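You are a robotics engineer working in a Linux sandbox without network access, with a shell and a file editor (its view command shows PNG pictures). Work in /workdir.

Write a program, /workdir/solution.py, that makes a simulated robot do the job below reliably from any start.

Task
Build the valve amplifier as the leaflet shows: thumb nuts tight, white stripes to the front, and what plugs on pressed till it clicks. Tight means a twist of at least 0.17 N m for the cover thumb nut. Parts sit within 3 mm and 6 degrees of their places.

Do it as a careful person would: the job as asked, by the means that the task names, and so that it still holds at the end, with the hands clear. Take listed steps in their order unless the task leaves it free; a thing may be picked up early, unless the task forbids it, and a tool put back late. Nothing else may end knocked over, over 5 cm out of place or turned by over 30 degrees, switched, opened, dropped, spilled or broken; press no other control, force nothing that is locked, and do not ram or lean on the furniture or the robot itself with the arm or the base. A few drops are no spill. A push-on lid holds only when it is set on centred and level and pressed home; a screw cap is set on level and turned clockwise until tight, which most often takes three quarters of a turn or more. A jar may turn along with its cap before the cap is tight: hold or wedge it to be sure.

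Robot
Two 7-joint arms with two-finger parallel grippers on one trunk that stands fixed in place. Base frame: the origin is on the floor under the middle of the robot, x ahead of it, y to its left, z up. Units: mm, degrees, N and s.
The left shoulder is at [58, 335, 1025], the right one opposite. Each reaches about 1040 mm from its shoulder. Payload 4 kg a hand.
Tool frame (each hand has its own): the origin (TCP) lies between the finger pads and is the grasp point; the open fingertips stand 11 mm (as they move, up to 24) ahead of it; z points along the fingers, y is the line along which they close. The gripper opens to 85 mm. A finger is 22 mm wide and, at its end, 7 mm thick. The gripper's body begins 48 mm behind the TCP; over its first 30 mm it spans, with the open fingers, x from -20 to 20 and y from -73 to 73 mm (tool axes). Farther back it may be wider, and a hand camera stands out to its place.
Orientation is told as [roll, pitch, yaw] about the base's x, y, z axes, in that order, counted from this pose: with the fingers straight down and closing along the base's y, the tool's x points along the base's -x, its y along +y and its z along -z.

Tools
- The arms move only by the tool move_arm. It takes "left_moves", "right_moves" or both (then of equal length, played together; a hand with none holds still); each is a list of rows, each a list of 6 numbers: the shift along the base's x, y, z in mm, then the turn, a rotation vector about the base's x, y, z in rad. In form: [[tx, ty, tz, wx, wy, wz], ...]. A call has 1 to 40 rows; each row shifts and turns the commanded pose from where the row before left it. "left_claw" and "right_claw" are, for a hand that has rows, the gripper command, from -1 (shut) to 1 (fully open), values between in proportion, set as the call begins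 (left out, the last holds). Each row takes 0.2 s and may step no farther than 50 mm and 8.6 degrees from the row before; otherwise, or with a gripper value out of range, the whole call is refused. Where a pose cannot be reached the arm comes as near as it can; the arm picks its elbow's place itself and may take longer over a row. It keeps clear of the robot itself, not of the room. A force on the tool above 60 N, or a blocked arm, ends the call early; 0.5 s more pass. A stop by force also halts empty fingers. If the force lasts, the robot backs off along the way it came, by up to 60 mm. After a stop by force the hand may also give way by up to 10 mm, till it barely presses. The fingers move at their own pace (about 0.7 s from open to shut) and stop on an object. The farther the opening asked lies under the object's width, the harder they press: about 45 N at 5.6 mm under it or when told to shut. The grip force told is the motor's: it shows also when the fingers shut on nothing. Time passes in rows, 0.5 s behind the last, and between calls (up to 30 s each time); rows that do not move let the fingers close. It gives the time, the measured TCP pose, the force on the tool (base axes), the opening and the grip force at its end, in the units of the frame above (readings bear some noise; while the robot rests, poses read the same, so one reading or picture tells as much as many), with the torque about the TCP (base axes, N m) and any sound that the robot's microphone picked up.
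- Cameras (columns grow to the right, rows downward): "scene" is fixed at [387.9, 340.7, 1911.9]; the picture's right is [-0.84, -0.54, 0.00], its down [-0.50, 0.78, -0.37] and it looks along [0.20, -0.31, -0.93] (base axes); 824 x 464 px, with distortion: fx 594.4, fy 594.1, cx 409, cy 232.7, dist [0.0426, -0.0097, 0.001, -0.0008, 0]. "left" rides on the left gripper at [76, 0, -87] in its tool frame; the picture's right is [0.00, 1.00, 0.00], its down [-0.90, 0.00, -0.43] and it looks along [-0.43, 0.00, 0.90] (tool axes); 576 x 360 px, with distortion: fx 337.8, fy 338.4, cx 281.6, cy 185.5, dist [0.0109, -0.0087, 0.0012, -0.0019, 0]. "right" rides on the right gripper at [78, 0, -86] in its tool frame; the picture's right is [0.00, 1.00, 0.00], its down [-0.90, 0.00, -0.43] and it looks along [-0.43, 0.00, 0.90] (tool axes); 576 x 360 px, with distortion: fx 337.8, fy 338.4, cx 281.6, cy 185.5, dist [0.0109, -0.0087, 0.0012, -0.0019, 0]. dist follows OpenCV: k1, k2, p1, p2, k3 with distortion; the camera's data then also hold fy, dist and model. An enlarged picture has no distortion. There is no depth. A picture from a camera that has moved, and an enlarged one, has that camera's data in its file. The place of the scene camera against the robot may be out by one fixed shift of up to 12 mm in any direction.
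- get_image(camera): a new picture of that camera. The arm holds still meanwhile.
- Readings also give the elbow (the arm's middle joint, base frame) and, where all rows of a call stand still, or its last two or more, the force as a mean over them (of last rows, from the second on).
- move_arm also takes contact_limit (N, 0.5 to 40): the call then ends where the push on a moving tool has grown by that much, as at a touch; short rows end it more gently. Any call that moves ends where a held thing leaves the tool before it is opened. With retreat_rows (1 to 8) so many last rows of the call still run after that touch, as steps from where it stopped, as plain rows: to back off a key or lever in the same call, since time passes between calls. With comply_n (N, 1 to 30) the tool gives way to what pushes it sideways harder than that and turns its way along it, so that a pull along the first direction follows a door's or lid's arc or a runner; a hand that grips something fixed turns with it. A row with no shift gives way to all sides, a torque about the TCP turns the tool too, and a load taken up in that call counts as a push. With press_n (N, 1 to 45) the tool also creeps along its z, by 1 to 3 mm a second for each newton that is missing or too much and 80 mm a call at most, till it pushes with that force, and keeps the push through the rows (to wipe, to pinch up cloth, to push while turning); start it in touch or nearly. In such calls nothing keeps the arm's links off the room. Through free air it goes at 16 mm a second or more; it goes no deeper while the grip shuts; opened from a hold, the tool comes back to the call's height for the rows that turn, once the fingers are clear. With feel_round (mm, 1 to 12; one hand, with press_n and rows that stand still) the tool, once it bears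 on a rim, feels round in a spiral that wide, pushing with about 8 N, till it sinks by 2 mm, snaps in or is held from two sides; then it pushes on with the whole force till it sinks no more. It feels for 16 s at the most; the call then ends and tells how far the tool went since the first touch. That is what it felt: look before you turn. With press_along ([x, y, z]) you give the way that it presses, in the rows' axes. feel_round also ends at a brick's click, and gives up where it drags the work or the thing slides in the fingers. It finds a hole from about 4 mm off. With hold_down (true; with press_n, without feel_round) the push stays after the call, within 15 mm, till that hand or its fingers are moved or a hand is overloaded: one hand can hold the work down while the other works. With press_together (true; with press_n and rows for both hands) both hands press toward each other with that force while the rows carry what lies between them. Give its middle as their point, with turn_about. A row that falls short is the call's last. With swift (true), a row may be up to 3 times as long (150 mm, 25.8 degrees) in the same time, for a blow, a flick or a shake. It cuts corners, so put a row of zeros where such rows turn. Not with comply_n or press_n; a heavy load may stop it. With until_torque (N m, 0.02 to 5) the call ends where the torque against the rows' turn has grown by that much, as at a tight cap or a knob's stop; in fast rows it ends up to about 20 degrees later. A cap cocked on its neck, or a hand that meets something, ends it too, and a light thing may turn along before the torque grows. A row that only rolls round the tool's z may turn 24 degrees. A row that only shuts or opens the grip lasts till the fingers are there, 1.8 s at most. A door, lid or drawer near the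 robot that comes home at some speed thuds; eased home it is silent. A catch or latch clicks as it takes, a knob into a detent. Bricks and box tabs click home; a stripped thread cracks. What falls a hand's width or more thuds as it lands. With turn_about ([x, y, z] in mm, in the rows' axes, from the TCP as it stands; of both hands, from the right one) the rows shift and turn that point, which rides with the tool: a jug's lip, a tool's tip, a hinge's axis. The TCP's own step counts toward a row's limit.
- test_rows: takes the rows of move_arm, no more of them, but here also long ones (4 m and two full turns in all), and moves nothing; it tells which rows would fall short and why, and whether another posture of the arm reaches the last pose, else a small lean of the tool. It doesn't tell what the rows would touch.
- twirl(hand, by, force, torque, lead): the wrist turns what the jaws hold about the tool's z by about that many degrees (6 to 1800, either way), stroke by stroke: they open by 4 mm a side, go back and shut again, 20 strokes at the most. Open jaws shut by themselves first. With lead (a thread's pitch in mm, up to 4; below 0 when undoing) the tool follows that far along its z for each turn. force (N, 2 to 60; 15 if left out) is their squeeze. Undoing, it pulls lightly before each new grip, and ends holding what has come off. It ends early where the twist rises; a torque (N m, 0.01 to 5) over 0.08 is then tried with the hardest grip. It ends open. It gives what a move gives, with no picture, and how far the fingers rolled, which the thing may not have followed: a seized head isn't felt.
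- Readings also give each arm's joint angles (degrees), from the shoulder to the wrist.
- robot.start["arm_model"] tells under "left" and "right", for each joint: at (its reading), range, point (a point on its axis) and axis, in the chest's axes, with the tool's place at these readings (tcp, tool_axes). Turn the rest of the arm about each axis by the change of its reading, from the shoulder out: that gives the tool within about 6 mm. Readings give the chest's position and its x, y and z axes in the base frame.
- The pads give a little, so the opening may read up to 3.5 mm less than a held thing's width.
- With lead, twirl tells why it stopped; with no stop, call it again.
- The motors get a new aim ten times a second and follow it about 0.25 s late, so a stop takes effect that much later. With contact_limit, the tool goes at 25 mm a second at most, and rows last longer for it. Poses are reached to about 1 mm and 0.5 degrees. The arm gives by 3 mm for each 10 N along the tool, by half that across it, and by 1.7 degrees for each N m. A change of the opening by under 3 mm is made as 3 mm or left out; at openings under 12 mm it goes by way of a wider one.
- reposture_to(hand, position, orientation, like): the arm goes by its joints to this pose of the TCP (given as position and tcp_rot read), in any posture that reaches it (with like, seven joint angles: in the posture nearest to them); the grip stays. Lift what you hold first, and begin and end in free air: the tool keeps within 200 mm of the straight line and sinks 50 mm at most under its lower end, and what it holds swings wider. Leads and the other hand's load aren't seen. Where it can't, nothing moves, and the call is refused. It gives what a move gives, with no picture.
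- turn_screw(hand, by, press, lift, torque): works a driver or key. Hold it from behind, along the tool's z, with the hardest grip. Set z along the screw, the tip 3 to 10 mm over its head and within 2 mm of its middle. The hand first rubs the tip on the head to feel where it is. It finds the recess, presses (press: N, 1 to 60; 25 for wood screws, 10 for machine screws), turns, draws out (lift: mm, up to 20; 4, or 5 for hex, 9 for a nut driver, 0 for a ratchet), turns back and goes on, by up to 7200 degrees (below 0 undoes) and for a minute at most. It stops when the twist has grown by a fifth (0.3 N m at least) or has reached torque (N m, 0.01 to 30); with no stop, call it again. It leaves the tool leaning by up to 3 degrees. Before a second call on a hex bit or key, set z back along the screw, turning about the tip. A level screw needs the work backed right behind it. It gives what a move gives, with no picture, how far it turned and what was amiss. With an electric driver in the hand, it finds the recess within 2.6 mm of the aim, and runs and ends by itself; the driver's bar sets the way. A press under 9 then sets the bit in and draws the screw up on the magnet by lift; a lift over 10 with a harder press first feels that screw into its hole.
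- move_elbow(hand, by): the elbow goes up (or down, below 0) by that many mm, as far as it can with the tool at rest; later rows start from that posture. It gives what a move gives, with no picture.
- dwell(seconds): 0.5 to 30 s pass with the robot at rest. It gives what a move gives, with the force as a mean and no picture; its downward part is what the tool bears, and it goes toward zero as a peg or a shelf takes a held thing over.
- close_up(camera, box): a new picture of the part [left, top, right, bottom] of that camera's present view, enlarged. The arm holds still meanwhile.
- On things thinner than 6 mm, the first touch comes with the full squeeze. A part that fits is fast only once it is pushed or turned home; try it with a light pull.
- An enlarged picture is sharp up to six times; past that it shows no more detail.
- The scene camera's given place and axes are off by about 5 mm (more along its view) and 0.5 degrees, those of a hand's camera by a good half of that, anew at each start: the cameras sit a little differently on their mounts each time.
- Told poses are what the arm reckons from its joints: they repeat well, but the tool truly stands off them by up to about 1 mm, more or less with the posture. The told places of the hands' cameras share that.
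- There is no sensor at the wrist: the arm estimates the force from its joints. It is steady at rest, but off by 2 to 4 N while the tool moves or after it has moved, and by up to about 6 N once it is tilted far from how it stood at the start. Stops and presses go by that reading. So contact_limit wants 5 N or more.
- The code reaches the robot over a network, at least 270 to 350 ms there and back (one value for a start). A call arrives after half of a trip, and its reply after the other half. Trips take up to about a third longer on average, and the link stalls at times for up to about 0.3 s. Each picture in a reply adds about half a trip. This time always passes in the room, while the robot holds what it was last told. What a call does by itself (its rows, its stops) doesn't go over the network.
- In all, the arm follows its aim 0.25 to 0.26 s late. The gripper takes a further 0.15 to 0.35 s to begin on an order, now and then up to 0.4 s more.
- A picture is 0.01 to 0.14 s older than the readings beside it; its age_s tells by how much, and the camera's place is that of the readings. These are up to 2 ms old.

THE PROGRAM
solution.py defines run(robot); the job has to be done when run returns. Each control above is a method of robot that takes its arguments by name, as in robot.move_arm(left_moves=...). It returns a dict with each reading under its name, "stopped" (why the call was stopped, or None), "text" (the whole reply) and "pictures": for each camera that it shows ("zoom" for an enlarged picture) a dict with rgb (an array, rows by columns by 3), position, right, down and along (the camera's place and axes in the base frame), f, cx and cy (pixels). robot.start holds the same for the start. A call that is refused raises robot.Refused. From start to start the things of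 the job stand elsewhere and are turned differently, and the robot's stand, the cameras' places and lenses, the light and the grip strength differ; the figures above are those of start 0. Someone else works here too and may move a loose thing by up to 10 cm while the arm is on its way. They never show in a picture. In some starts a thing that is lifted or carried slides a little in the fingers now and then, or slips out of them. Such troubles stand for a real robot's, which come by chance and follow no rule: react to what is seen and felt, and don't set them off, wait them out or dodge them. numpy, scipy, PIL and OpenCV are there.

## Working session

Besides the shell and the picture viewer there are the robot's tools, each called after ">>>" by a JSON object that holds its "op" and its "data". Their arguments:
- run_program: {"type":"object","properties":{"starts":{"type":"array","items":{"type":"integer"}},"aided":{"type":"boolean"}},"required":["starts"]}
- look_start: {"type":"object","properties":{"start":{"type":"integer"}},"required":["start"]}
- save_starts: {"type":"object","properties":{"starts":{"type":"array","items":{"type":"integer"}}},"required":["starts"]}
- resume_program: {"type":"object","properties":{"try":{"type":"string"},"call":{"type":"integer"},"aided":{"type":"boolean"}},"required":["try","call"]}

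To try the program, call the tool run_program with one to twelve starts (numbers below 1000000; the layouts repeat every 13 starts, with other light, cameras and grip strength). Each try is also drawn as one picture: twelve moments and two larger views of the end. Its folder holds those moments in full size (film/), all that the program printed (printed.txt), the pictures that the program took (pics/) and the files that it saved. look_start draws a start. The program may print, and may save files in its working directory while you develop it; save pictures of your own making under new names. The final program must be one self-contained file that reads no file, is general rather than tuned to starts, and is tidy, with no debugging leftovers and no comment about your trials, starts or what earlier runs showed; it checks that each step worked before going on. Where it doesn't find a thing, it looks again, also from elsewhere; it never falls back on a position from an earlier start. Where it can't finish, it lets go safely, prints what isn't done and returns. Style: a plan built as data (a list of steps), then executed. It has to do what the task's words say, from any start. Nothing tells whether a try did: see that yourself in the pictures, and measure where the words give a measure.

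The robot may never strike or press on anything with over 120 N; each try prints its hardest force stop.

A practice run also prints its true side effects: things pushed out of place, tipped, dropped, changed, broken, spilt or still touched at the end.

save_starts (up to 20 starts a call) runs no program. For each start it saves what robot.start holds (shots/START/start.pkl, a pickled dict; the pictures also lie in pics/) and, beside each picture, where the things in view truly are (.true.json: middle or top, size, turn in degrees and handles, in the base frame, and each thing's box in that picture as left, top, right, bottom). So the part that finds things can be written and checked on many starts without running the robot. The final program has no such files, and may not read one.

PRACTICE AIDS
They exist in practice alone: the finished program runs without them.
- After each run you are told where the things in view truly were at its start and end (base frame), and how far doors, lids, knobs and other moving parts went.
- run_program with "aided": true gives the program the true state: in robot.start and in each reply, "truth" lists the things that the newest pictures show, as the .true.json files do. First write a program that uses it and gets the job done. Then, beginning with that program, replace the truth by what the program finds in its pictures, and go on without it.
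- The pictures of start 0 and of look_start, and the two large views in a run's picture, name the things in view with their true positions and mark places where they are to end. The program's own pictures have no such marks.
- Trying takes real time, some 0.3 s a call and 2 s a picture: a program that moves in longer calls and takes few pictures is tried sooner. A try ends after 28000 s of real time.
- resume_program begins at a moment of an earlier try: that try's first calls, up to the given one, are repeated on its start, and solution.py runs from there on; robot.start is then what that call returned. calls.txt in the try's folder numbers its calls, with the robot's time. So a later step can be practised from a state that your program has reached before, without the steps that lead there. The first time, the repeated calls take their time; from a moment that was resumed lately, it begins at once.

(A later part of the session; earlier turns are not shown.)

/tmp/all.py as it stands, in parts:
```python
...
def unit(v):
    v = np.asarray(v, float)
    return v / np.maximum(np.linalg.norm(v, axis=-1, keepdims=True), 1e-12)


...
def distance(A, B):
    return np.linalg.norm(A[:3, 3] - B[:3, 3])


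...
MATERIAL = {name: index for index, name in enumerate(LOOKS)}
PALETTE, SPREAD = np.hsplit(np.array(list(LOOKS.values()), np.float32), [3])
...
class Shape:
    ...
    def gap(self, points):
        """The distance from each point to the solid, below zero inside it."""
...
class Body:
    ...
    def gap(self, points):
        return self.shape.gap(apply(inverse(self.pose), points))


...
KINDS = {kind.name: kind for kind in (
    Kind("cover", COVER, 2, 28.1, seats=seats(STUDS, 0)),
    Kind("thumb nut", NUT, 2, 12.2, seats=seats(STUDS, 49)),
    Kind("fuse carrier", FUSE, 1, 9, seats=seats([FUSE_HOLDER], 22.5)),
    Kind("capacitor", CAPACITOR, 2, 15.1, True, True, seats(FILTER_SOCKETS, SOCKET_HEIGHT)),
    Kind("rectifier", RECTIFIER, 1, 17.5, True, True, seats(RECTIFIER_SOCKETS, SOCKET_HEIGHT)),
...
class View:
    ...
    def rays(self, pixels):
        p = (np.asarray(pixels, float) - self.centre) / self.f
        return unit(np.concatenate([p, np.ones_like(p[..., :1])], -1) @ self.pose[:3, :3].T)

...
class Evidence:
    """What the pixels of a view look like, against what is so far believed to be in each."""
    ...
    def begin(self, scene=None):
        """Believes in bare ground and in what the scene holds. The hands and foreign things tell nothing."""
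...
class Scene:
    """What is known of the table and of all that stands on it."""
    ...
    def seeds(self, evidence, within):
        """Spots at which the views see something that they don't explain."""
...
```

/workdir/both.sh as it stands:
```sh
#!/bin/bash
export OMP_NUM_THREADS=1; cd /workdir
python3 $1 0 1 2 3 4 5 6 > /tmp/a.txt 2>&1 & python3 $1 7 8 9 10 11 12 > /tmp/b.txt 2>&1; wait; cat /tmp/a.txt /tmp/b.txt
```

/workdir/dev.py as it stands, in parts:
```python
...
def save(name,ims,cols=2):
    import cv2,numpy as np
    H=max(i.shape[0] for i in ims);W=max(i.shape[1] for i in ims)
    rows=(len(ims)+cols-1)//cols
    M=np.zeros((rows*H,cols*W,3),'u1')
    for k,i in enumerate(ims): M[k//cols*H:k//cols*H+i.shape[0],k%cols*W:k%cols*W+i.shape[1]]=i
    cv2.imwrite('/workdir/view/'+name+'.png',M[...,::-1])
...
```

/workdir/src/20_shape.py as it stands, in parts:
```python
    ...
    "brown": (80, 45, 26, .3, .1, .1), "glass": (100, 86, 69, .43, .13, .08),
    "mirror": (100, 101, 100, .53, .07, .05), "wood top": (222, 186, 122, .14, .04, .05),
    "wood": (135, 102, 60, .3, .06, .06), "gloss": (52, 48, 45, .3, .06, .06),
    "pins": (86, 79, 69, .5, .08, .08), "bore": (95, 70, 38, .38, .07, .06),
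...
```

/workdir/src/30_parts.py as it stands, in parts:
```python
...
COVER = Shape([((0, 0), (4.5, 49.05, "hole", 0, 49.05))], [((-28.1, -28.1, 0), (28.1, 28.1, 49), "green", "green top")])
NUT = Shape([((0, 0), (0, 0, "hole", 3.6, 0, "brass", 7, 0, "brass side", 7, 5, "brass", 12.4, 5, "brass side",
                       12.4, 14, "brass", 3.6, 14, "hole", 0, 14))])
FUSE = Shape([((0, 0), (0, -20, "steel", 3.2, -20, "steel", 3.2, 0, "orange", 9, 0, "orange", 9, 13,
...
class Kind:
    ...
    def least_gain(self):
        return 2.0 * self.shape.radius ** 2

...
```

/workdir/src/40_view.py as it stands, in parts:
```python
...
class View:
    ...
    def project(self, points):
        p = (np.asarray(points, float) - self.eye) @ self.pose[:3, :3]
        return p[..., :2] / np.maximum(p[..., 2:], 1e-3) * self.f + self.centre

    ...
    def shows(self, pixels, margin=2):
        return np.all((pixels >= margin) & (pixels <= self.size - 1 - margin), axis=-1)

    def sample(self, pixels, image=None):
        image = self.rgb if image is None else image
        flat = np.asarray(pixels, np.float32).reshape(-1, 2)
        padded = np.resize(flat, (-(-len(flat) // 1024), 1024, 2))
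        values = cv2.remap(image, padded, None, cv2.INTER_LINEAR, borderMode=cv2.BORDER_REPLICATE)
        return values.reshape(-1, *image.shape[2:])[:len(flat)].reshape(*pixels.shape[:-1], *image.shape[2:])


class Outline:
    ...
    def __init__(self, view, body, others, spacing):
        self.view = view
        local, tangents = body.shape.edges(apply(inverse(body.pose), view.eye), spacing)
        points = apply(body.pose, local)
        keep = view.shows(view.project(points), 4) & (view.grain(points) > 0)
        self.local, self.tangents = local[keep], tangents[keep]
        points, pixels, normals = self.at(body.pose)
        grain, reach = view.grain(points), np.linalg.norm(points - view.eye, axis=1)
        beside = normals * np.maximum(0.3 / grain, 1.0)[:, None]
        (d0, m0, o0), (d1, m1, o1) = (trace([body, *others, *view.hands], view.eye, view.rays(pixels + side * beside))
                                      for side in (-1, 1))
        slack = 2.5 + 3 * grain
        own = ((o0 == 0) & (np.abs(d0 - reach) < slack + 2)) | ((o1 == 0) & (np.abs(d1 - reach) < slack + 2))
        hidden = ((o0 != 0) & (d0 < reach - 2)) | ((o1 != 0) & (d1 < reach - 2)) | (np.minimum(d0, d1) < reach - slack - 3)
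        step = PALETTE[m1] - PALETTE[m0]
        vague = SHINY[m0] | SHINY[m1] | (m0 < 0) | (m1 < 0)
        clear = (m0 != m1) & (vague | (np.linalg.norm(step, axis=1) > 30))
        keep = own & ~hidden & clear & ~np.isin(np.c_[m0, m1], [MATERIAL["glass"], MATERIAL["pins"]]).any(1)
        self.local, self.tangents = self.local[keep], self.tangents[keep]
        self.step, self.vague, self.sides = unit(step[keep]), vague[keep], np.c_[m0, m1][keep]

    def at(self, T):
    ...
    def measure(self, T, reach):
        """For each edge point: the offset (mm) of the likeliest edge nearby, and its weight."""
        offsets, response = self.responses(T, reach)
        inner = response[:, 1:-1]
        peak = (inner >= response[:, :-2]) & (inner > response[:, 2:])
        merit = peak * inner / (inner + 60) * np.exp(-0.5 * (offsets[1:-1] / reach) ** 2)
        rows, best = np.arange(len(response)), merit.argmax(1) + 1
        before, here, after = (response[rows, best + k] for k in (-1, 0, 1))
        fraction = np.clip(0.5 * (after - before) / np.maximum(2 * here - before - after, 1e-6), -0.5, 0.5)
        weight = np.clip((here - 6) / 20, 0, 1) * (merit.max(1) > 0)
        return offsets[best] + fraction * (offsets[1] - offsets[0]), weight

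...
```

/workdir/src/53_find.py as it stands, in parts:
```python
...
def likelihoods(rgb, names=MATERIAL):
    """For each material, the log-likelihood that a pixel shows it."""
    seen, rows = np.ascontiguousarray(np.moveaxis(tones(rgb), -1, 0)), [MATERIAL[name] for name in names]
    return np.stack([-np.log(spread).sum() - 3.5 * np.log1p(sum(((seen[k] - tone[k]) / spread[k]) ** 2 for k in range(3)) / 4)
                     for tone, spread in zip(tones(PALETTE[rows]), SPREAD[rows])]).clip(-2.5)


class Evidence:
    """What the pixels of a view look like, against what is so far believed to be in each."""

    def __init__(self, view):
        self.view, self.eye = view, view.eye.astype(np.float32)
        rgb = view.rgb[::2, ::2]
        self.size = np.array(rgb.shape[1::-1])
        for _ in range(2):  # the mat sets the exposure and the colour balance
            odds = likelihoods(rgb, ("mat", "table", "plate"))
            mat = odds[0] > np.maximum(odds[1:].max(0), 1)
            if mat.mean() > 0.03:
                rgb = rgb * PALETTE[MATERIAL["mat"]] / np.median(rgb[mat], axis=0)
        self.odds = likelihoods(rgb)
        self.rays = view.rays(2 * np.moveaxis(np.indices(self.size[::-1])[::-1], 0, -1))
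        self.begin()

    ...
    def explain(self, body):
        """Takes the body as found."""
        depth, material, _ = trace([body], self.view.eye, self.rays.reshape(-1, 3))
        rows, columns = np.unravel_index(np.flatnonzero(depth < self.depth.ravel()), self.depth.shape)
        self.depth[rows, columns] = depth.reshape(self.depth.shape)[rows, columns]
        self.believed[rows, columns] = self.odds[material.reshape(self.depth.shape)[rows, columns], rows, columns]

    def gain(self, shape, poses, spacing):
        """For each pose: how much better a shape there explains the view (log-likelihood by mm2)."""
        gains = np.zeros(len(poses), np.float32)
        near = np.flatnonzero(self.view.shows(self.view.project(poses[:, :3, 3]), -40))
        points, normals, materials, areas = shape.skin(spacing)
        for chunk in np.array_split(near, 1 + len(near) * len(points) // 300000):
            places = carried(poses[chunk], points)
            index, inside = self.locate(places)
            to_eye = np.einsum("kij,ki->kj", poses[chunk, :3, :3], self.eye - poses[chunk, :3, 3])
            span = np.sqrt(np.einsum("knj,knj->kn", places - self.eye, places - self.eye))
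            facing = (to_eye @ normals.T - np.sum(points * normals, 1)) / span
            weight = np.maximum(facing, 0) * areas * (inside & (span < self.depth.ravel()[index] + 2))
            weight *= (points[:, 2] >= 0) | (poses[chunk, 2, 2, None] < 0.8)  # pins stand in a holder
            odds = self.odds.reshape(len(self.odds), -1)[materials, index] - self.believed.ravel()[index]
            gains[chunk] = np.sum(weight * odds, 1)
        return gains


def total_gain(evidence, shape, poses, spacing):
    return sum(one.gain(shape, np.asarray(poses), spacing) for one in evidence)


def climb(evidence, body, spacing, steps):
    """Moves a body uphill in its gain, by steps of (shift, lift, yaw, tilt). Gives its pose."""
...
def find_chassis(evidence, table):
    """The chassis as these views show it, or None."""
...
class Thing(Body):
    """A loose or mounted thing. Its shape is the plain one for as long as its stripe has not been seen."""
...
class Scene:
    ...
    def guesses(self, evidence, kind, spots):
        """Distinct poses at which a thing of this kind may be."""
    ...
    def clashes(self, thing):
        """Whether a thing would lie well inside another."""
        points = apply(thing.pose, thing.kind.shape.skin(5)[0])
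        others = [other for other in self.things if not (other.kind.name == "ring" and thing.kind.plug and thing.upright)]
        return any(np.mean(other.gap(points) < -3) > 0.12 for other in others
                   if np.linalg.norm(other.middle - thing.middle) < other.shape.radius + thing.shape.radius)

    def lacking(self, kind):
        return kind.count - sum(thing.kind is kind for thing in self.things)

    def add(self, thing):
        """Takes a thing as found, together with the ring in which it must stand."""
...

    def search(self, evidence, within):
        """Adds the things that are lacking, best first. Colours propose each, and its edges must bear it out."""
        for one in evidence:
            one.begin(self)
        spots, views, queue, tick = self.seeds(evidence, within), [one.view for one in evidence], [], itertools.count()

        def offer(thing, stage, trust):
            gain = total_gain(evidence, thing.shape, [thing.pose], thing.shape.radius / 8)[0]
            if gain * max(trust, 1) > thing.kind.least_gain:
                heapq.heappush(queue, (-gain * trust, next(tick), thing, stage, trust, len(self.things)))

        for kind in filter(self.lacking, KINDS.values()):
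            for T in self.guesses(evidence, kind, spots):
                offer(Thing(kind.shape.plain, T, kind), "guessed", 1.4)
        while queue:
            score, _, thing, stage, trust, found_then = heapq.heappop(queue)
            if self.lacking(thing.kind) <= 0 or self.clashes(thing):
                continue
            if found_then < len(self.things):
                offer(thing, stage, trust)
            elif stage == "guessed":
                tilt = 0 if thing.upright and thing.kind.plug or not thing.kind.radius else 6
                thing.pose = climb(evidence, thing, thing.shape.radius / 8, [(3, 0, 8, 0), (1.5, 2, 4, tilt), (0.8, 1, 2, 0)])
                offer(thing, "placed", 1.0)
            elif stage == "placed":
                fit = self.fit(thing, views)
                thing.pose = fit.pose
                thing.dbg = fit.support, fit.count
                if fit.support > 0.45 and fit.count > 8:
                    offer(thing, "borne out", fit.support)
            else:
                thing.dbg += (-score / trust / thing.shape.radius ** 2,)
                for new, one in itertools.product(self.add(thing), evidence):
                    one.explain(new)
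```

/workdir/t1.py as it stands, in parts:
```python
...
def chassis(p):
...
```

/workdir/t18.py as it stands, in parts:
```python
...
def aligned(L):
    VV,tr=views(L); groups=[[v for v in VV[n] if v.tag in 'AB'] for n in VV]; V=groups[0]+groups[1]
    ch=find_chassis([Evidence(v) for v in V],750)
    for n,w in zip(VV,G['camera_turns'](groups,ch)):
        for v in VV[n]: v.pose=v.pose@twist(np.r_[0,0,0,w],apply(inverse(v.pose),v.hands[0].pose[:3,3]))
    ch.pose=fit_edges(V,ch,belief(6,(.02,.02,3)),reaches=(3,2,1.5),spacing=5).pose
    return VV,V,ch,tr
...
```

View /workdir/view/a.png

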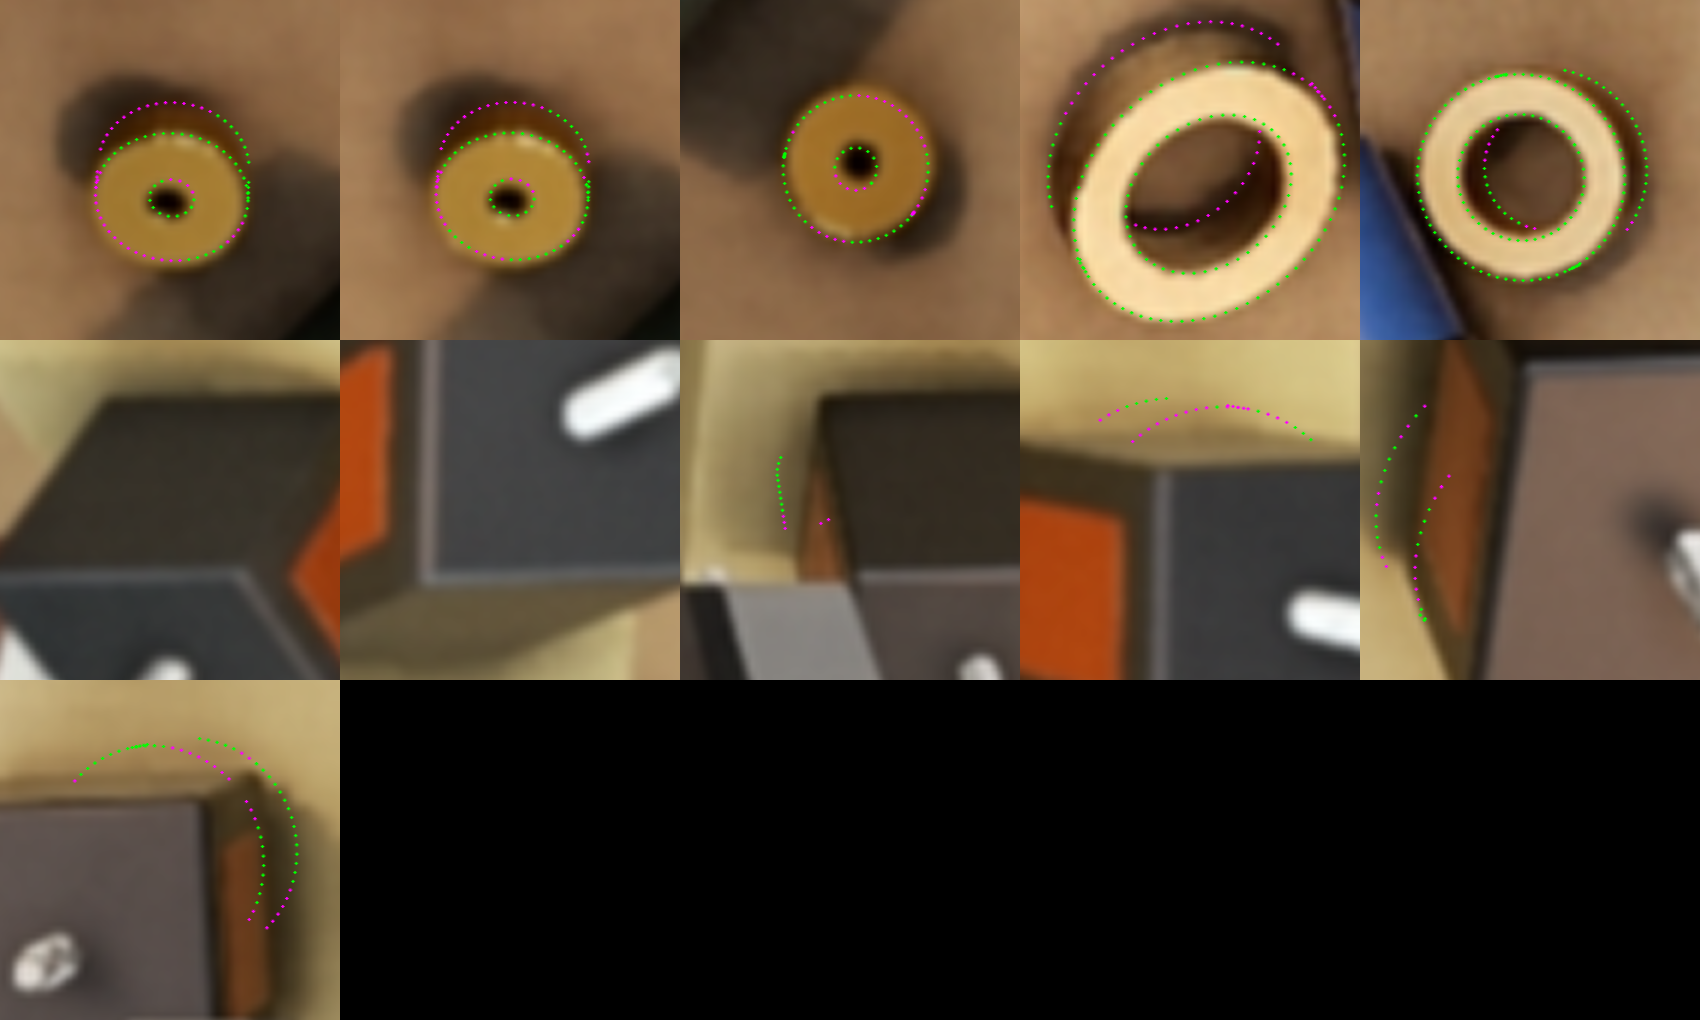

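```bash
cd /workdir && python3 - <<'E'
s=open('src/53_find.py').read()
s=s.replace("gains[chunk] = np.sum(weight * odds, 1)","gains[chunk] = np.sum(weight * odds.clip(-3.5, 5), 1)")
s=s.replace('''        return any(np.mean(other.gap(points) < -3) > 0.12 for other in others
''','''        if not any(distance(thing.pose, self.chassis.pose @ seat) < 15 for seat in thing.kind.seats):
            others.append(self.chassis)
        return any(np.mean(other.gap(points) < -3) > 0.1 for other in others
''')
open('src/53_find.py','w').write(s)
s=open('src/40_view.py').read()
s=s.replace('''        self.step, self.vague, self.sides = unit(step[keep]), vague[keep], np.c_[m0, m1][keep]
''','''        self.step, self.vague = unit(step[keep]), vague[keep]
        self.strength = np.where(self.vague, 26, np.clip(0.25 * np.linalg.norm(step[keep], axis=1), 12, 26))
''')
s=s.replace("weight = np.clip((here - 6) / 20, 0, 1)","weight = np.clip(1.3 * here / self.strength - 0.3, 0, 1)")
open('src/40_view.py','w').write(s)
s=open('src/30_parts.py').read()
s=s.replace('12.4, 14, "brass", 3.6, 14, "hole", 0, 14','12.4, 14, "brass", 3, 14, "hole", 0, 14').replace('(0, 0, "hole", 3.6, 0, "brass"','(0, 0, "hole", 3, 0, "brass"')
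s=s.replace("return 2.0 * self.shape.radius ** 2","return 1.5 * self.shape.radius ** 2")
open('src/30_parts.py','w').write(s)
E
cat > t20.py <<'E'
from t18 import *
for L in (2,5,6,7,8,9,10,11,12):
    VV,V,ch,tr=aligned(L); dy={0:-50,3:50,8:50,12:50}.get(L,0); out=[]
    plugs=[t['centre'] for t in tr if t['tilt']<3]
    for x,y in itertools.product((575,655,735),(195+dy,265+dy,335+dy)):
        if all(np.hypot(p[0]-x,p[1]-y)>10 for p in plugs):
            for v in V:
                a=np.linspace(0,6.28,30); px=v.project(np.c_[x+14.5*np.cos(a),y+14.5*np.sin(a),776+0*a])
                if v.shows(px).all():
                    rgb=v.rgb[::2,::2]
                    for _ in range(2):
                        o=likelihoods(rgb,("mat","table","plate")); m=o[0]>np.maximum(o[1:].max(0),1); k=PALETTE[0]/np.median(rgb[m],0); rgb=rgb*k
                    k=rgb.mean((0,1))/v.rgb[::2,::2].mean((0,1))
                    out.append(np.median(v.sample(px),0)*k)
    print(L,np.round(out).astype(int).tolist())
E
OMP_NUM_THREADS=1 python3 t20.py
```

```text
2 [[240, 222, 163], [227, 208, 149], [225, 206, 149], [238, 220, 163], [233, 215, 157]]
5 [[266, 245, 176], [259, 245, 178], [274, 260, 191], [271, 254, 189]]
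6 [[252, 236, 170], [255, 241, 175], [267, 252, 185], [255, 236, 172], [243, 225, 163], [253, 237, 167], [265, 247, 177], [237, 217, 156], [254, 236, 165], [243, 224, 158], [250, 231, 159], [261, 241, 169]]
7 [[247, 232, 186], [223, 219, 164], [219, 215, 162], [233, 220, 177], [246, 228, 176], [221, 213, 155], [219, 214, 158], [233, 220, 171], [232, 214, 164]]
8 [[222, 213, 158], [218, 200, 147]]
9 [[233, 217, 178], [220, 207, 168], [215, 204, 166], [229, 214, 178], [230, 209, 162], [216, 198, 150], [213, 198, 154], [228, 211, 168], [220, 198, 151]]
10 [[233, 219, 169], [223, 209, 159], [224, 210, 161], [233, 219, 171], [234, 220, 170], [224, 209, 160], [225, 211, 160], [233, 219, 170], [238, 225, 176]]
11 [[239, 221, 171], [208, 201, 145], [209, 204, 147], [236, 220, 171], [222, 206, 159]]
12 [[230, 223, 172], [230, 221, 167], [248, 228, 176], [221, 211, 156], [227, 215, 160], [239, 220, 171]]
```

```bash
cd /workdir && sed -i 's/"wood top": (222, 186, 122, .14, .04, .05)/"wood top": (230, 213, 160, .12, .03, .05)/; s/"wood": (135, 102, 60, .3, .06, .06)/"wood": (140, 112, 70, .3, .05, .06)/' src/20_shape.py && ./both.sh t18.py
```

```text
0 2.5 16.3 [ 536. -470.] [866. 324.] 0.0 [] [('knob', 1)] 
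     cov:34/81 cov:23/89 cap:18/85 pow:8/79 rec:6/80 pow:7/81 cap:10/76 dri:8/86 pow:5/87 pow:5/89 dri:6/87 kno:22/86 thu:26/83 thu:24/84 kno:11/89 fusL:5/87 fus:8/59
1 2.4 15.8 [ 532. -418.] [866. 372.] 0.0 ['MISS power valve [575.0, 265.0, 808.0] T0 d=105 T0', 'MISS knob [539.0, -320.0, 770.0] T0 d=80 T0'] [('knob', 2)] 
     cov:35/94 cov:26/87 cap:16/92 rec:5/95 cap:10/89 pow:6/91 pow:5/93 pow:5/83 dri:8/83 dri:6/81 kno:19/88 thu:29/69 thu:25/70 powL:4/48 fus:9/57 fusL:5/88 rin:2/47
2 2.5 14.5 [ 536. -418.] [866. 376.] 0.0 ['MISS power valve [735.0, 265.0, 808.0] T0 d=9 T1', 'MISS knob [543.0, -116.0, 770.0] T0 d=0'] [('knob', 3)] 
     cov:34/88 cov:34/73 capL:18/77 rec:7/90 cap:11/92 pow:6/93 pow:7/80 pow:6/87 dri:9/86 pow:5/92 dri:8/87 rin:15/85 thu:31/76 thu:27/85 fusL:9/88 fus:9/61
3 2.3 18.2 [ 536. -370.] [866. 424.] 0.0 ['MISS power valve [655.0, 385.0, 808.0] T0 d=106 T0'] [('power valve', 1), ('ring', 1)] 
     cov:46/89 cov:23/83 capL:25/81 cap:12/88 pow:6/88 dri:7/93 pow:5/91 kno:26/91 pow:4/90 thu:34/80 dri:7/87 rec:3/94 kno:22/95 thu:26/84 kno:19/87 rin:11/82 fusL:14/87 fus:11/67
4 2.3 17.7 [ 536. -418.] [862. 376.] 0.0 ['MISS power valve [575.0, 265.0, 808.0] T0 d=106 T0'] [('knob', 2), ('ring', 1)] 
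     cov:36/90 cov:19/80 cap:15/93 rec:6/97 cap:10/82 pow:6/89 dri:8/86 pow:5/93 pow:5/83 dri:7/87 thu:28/86 kno:21/83 thu:30/64 powL:4/60 fusL:14/93 fus:5/63
5 2.4 16.4 [ 536. -418.] [866. 372.] 0.0 ['MISS cover [755.0, -411.0, 785.0] T0 d=5 T1'] [('knob', 1)] 
     cov:36/69 capL:19/84 cov:18/65 cap:16/85 rec:6/79 pow:6/87 pow:6/89 pow:6/92 pow:5/84 dri:8/72 rin:16/81 dri:7/81 thu:30/82 kno:23/71 thu:25/77 kno:21/71 fus:10/57 fusL:5/67
6 2.3 17.0 [ 536. -422.] [870. 372.] 0.0 ['MISS cover [810.0, -431.0, 783.0] T13 d=4 T13', 'MISS power valve [759.0, 289.0, 776.0] T91 d=118 T0', 'MISS knob [538.0, -64.0, 770.0] T0 d=330 T0'] [('power valve', 1)] 
     cov:36/75 cov:16/87 capL:17/67 rec:7/82 capL:16/62 pow:6/79 pow:5/93 pow:6/76 dri:8/85 dri:7/90 rin:17/80 kno:24/92 kno:23/93 rin:16/82 rin:14/82 thu:26/82 thu:25/72 fusL:12/97 knoL:14/59 fus:8/62
7 2.5 20.2 [ 536. -418.] [866. 376.] 0.0 [] [] 
     cov:19/85 capL:20/85 cov:19/71 rec:6/93 capL:9/87 rin:21/88 pow:5/92 pow:5/88 rin:18/86 dri:8/83 pow:5/94 dri:7/89 thu:33/82 pow:4/94 kno:21/92 kno:21/87 thu:27/79 fusL:14/90 knoL:11/53 fus:4/66
8 2.5 15.0 [ 532. -366.] [862. 420.] 0.0 ['MISS rectifier [735.0, 385.0, 815.0] T0 d=0', 'MISS power valve [655.0, 385.0, 808.0] T0 d=104 T0', 'MISS power valve [655.0, 245.0, 808.0] T0 d=102 T0', 'MISS power valve [735.0, 315.0, 808.0] T0 d=5 T0', 'MISS thumb nut [690.0, -185.0, 768.0] T0 d=4 T0'] [('rectifier', 1), ('power valve', 2), ('knob', 1), ('ring', 3)] 
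     cov:41/97 cov:32/95 cap:12/93 capL:9/88 pow:6/84 pow:5/88 dri:7/88 dri:7/81 kno:23/82 thu:32/68 thu:27/71 rin:10/83 fusL:16/79 kno:17/69 fus:13/59
9 2.5 15.4 [ 536. -418.] [866. 376.] 0.0 ['MISS capacitor [539.0, 525.0, 765.0] T91 d=376 T90', 'MISS knob [545.0, -33.0, 770.0] T0 d=304 T0'] [('capacitor', 1), ('knob', 2)] 
     cov:34/87 cov:20/77 capL:18/74 rec:6/96 pow:7/88 dri:8/87 pow:5/91 pow:6/82 pow:6/78 rin:17/89 dri:7/88 rin:19/85 thu:27/82 thu:27/81 kno:20/90 fusL:6/76 fus:7/58
10 2.3 16.4 [ 536. -418.] [866. 372.] 0.0 [] [] 
     cov:36/92 cov:21/85 capL:27/72 capL:26/72 rec:6/91 rin:24/76 dri:8/84 pow:6/77 pow:5/81 pow:5/84 pow:5/88 kno:25/87 rin:17/81 dri:7/78 kno:21/92 kno:21/86 thu:31/67 thu:26/77 fusL:10/89 fus:13/74
11 2.3 18.1 [ 532. -418.] [862. 480.] 0.0 [] [] 
     cov:34/88 cov:17/83 capL:20/85 cap:9/88 rec:4/98 rin:20/85 dri:7/92 pow:5/87 pow:4/94 kno:24/94 pow:4/96 dri:6/91 thu:28/90 pow:4/95 thu:31/76 kno:18/93 kno:16/87 fus:7/74 fusL:5/92
12 2.3 19.5 [ 532. -370.] [862. 424.] 0.0 ['MISS rectifier [735.0, 385.0, 815.0] T0 d=0', 'MISS power valve [575.0, 315.0, 808.0] T0 d=135 T90', 'MISS power valve [655.0, 385.0, 808.0] T0 d=107 T90', 'MISS power valve [655.0, 245.0, 808.0] T0 d=78 T90'] [('rectifier', 1), ('power valve', 2), ('ring', 4)] 
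     cov:40/80 cov:22/90 cap:11/83 powL:7/65 dri:7/79 kno:25/87 dri:6/86 thu:39/61 thu:27/84 kno:20/83 kno:16/93 capL:4/73 rin:10/84 rin:11/88 powL:5/46 fusL:12/84 fus:11/59
```

```bash
cd /workdir && cat > t21.py <<'E'
from t18 import *
ims=[]
for L in map(int,sys.argv[1:]):
    VV,V,ch,tr=aligned(L); E=[Evidence(v) for v in V]; S=Scene(E,ch)
    for e in E: e.begin(S)
    sp=S.seeds(E,130)
    for i in (1,2,4,5,7,6):
        e=E[i]; v=e.view; im=v.rgb.clip(0,255).copy(); b=cv2.resize((e.depth==0).astype('u1'),im.shape[1::-1])>0; im[b]=im[b]*.5+[0,0,120]
        im=im.astype('u1')
        for p in v.project(sp+8*Z): cv2.circle(im,tuple(p.astype(int)),1,(0,255,0),-1)
        ims.append(im)
save('a',ims,3)
E
OMP_NUM_THREADS=1 python3 t21.py 2 12
```

```text
(no output)
```

View /workdir/view/a.png

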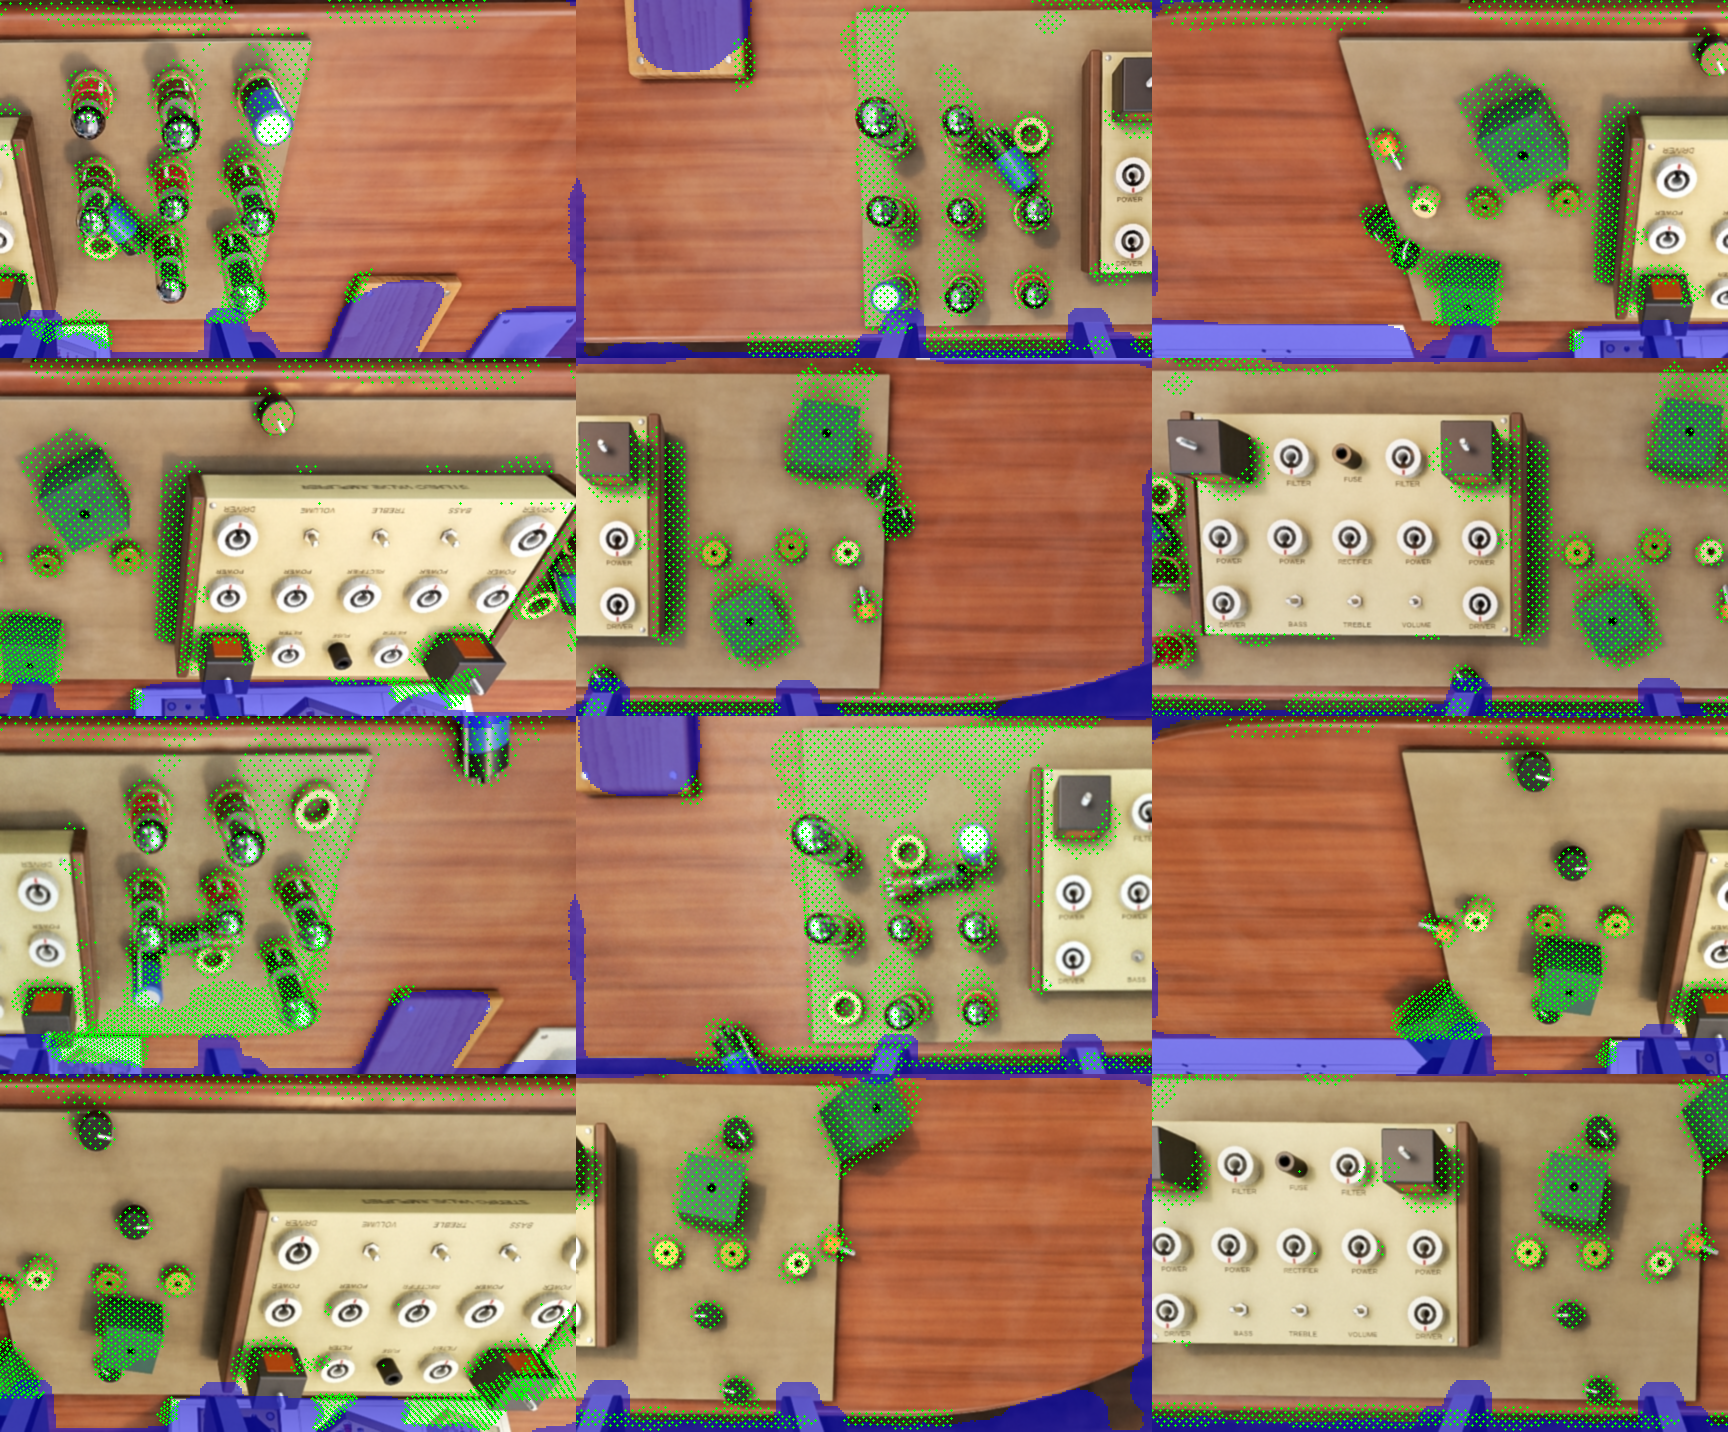

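```bash
cd /workdir && python3 - <<'E'
s=open('src/53_find.py').read()
a=s.index("        rgb = view.rgb[::2, ::2]\n"); b=s.index("        self.rays = view.rays(")
s=s[:a]+'''        self.odds = likelihoods(view.rgb[::2, ::2])
        self.size = np.array(self.odds.shape[:0:-1])
'''+s[b:]
s=s.replace('''class Evidence:''','''def colour_balance(views):
    """The factors that give the mat its usual colour in the pictures of one camera."""
    rgb = np.vstack([view.rgb[::5, ::5].reshape(-1, 3) for view in views])
    usual = PALETTE[MATERIAL["mat"]]

    def mat_pixels(balance):
        odds = likelihoods(rgb * balance, ("mat", "table", "table glare", "plate"))
        return (odds[0] > np.maximum(odds[1:].max(0), 5)), odds.max(0).sum()

    trials = np.float32([np.exp(light + np.array([red, 0, blue])) for light in (-0.3, -0.15, 0, 0.15, 0.3)
                         for red in (-0.1, -0.05, 0, 0.05, 0.1) for blue in (-0.16, -0.08, 0, 0.08, 0.16)])
    balance = max(trials, key=lambda trial: mat_pixels(trial)[1])
    for _ in range(3):
        mat = mat_pixels(balance)[0]
        balance = usual / np.median(rgb[mat], axis=0) if mat.mean() > 0.02 else balance
    return balance


class Evidence:''')
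a=s.index("    def search(self")
s=s[:a]+'''    def search(self, evidence, within):
        """Adds the things that are lacking, the clearest first."""
        for one in evidence:
            one.begin(self)
        for least_support in (0.7, 0.6, 0.5):
            self.search_round(evidence, self.seeds(evidence, within), least_support)

    def search_round(self, evidence, spots, least_support):
        """Colours propose each thing, and its edges must bear it out."""
        views, queue, tick = [one.view for one in evidence], [], itertools.count()

        def offer(thing, stage, trust):
            gain = total_gain(evidence, thing.shape, [thing.pose], thing.shape.radius / 8)[0]
            if gain * max(trust, 1) > thing.kind.least_gain:
                heapq.heappush(queue, (-gain * trust, next(tick), thing, stage, trust, len(self.things)))

        for kind in filter(self.lacking, KINDS.values()):
            for T in self.guesses(evidence, kind, spots):
                offer(Thing(kind.shape.plain, T, kind), "guessed", 1.4)
        while queue:
            score, _, thing, stage, trust, found_then = heapq.heappop(queue)
            if self.lacking(thing.kind) <= 0 or self.clashes(thing):
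                continue
            if found_then < len(self.things):
                offer(thing, stage, trust)
            elif stage == "guessed":
                tilt = 0 if thing.upright and thing.kind.plug or not thing.kind.radius else 6
                thing.pose = climb(evidence, thing, thing.shape.radius / 8, [(3, 0, 8, 0), (1.5, 2, 4, tilt), (0.8, 1, 2, 0)])
                offer(thing, "placed", 1.0)
            elif stage == "placed":
                fit = self.fit(thing, views)
                thing.pose = fit.pose
                thing.dbg = fit.support, fit.count
                if fit.support > least_support and fit.count > 8:
                    offer(thing, "borne out", fit.support)
            else:
                thing.dbg += (-score / trust / thing.shape.radius ** 2,)
                for new, one in itertools.product(self.add(thing), evidence):
                    one.explain(new)
'''
open('src/53_find.py','w').write(s)
s=open('t18.py').read()
s=s.replace("    ch=find_chassis(","""    for n,g in zip(VV,groups):
        k=colour_balance(g); print('   balance',k)
        for v in VV[n]: v.rgb=v.rgb*k
    ch=find_chassis(""")
open('t18.py','w').write(s)
E
./both.sh t18.py
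```

```text
   balance [1.02 1.15 1.25]
   balance [0.92 1.01 1.07]
0 2.6 15.6 [ 536. -470.] [866. 324.] 0.0 [] [] 
     cov:34/81 cov:23/88 cap:18/86 pow:8/78 rec:6/81 pow:7/81 cap:10/78 dri:8/85 pow:5/86 pow:4/89 dri:6/88 kno:21/86 thu:26/84 thu:24/78 kno:10/89 fusL:5/86 kno:10/90 fus:8/59
   balance [0.95 0.95 0.99]
   balance [0.99 0.99 1.02]
1 2.5 31.0 [ 532. -418.] [866. 372.] 0.0 [] [] 
     cov:34/94 cov:26/87 cap:16/91 cap:10/89 rec:5/94 pow:6/89 pow:5/88 pow:5/92 dri:8/83 dri:7/79 kno:19/88 thu:25/71 fusL:5/88 pow:4/90 thu:29/68 kno:9/83 knoL:6/80 fus:8/56
   balance [1.   1.06 1.01]
   balance [0.97 1.   0.94]
2 3.0 24.6 [ 536. -418.] [866. 376.] 0.0 ['MISS power valve [735.0, 265.0, 808.0] T0 d=9 T1', 'MISS knob [543.0, -116.0, 770.0] T0 d=117 T85'] [] 
     cov:34/88 cov:34/73 capL:17/77 rec:7/90 cap:10/92 pow:6/93 pow:7/80 pow:6/87 dri:8/85 pow:5/92 dri:7/87 thu:31/77 rin:14/85 thu:28/86 fusL:9/88 kno:12/84 knoL:11/74 fus:8/62 knoL:9/51
   balance [1.01 1.05 1.05]
   balance [1.05 1.09 1.09]
3 2.6 25.2 [ 536. -370.] [866. 424.] 0.0 [] [] 
     cov:46/89 cov:23/83 capL:25/81 cap:13/88 pow:5/88 pow:5/93 dri:7/93 thu:34/82 pow:5/90 rec:3/93 kno:25/90 dri:7/87 kno:21/95 thu:26/83 kno:19/88 rin:11/82 fusL:14/87 pow:3/97 fus:10/67
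   balance [0.83 0.81 0.76]
   balance [0.91 0.9  0.85]
4 2.3 20.4 [ 536. -418.] [862. 376.] 0.0 [] [] 
     cov:35/89 cov:19/81 cap:14/93 rec:5/97 cap:9/82 pow:6/89 dri:8/85 pow:5/92 dri:7/86 pow:5/82 thu:28/91 thu:30/72 kno:20/82 fusL:14/93 pow:4/90 kno:11/92 kno:10/93 fus:4/54
   balance [1.14 1.28 1.27]
   balance [1.   1.02 0.97]
5 2.4 21.4 [ 532. -418.] [866. 372.] 0.0 ['MISS cover [755.0, -411.0, 785.0] T0 d=6 T1'] [] 
     cov:36/71 capL:19/84 cap:16/86 rec:7/84 pow:6/90 pow:6/86 pow:6/90 pow:5/83 dri:8/72 rin:17/81 dri:7/82 thu:31/82 kno:23/75 thu:25/79 kno:21/73 cov:18/68 kno:12/68 fusL:5/68 fus:10/57
   balance [1.15 1.25 1.23]
   balance [1.05 1.09 1.04]
6 2.3 28.2 [ 536. -422.] [870. 372.] 0.0 ['MISS cover [810.0, -431.0, 783.0] T13 d=4 T13', 'MISS power valve [759.0, 289.0, 776.0] T91 d=118 T0', 'MISS knob [538.0, -64.0, 770.0] T0 d=330 T0'] [] 
     cov:36/76 cov:16/88 rec:7/83 pow:6/80 pow:5/92 pow:6/77 dri:7/85 dri:7/90 kno:24/91 rin:18/99 kno:23/93 rin:16/82 rin:14/80 thu:26/84 thu:26/80 capL:17/79 knoL:18/74 fusL:13/97 capL:11/60 fus:8/63 powL:2/52
   balance [0.95 0.94 0.92]
   balance [1.05 1.07 1.04]
7 2.8 23.8 [ 536. -418.] [866. 372.] 0.0 [] [] 
     cov:19/85 cov:19/71 capL:20/85 rec:6/92 capL:9/86 pow:5/92 pow:5/87 dri:8/83 pow:5/94 dri:7/89 pow:4/94 thu:33/84 kno:21/92 thu:28/80 kno:21/87 rin:13/87 rin:15/92 fusL:14/91 knoL:12/84 fus:4/66
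   balance [1.   1.1  1.17]
   balance [1.11 1.23 1.29]
8 2.6 29.0 [ 532. -370.] [862. 420.] 0.0 ['MISS power valve [735.0, 315.0, 808.0] T0 d=5 T0', 'MISS thumb nut [690.0, -185.0, 768.0] T0 d=4 T0'] [] 
     cov:41/98 cov:32/96 cap:12/93 capL:9/88 pow:6/84 pow:5/87 dri:7/89 dri:7/81 kno:23/86 rin:10/83 fusL:15/80 kno:17/72 thu:32/71 thu:26/71 rec:4/90 pow:5/89 pow:3/96 knoL:11/80 fus:13/62
   balance [1.03 1.03 1.04]
   balance [0.92 0.95 1.  ]
9 2.7 29.2 [ 536. -418.] [862. 376.] 0.0 ['MISS capacitor [539.0, 525.0, 765.0] T91 d=376 T89'] [('capacitor', 1)] 
     cov:34/87 cov:20/76 capL:18/71 rec:6/95 pow:7/88 dri:8/87 pow:5/91 pow:6/79 pow:5/81 dri:7/90 rin:17/84 rin:14/89 kno:20/89 thu:27/75 thu:26/78 fusL:6/75 kno:12/91 knoL:7/75 fus:6/59
   balance [0.96 0.97 0.96]
   balance [1.05 1.11 1.12]
10 2.5 21.7 [ 536. -418.] [866. 372.] 0.0 [] [] 
     cov:36/92 cov:21/85 capL:27/72 capL:26/73 rec:6/91 rin:22/76 dri:8/84 pow:6/77 pow:5/81 pow:5/84 pow:4/88 kno:24/90 dri:7/78 kno:21/92 rin:15/81 kno:20/87 thu:26/78 fusL:10/91 fus:13/71 thu:31/67
   balance [0.91 0.91 0.82]
   balance [0.91 0.9  0.82]
11 2.4 15.3 [ 536. -418.] [862. 372.] 0.0 ['MISS power valve [735.0, 265.0, 808.0] T0 d=8 T2'] [] 
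     cov:34/87 cov:16/82 capL:20/84 cap:9/87 dri:7/90 pow:5/85 rec:3/98 thu:31/88 pow:4/95 thu:28/90 kno:23/92 dri:6/91 pow:4/95 pow:4/87 kno:17/93 rin:13/90 fusL:5/88 fus:6/74 kno:16/86
   balance [0.93 0.9  0.86]
   balance [0.94 0.93 0.92]
12 2.2 38.3 [ 536. -370.] [862. 424.] 0.0 [] [('ring', 1)] 
     cov:40/80 cov:22/89 cap:11/83 dri:8/78 kno:25/87 dri:6/88 thu:28/84 kno:20/82 kno:16/94 capL:4/73 fusL:12/84 rin:7/84 powL:6/63 pow:4/92 rec:3/97 thu:39/61 pow:4/86 pow:3/91 fus:10/59
```

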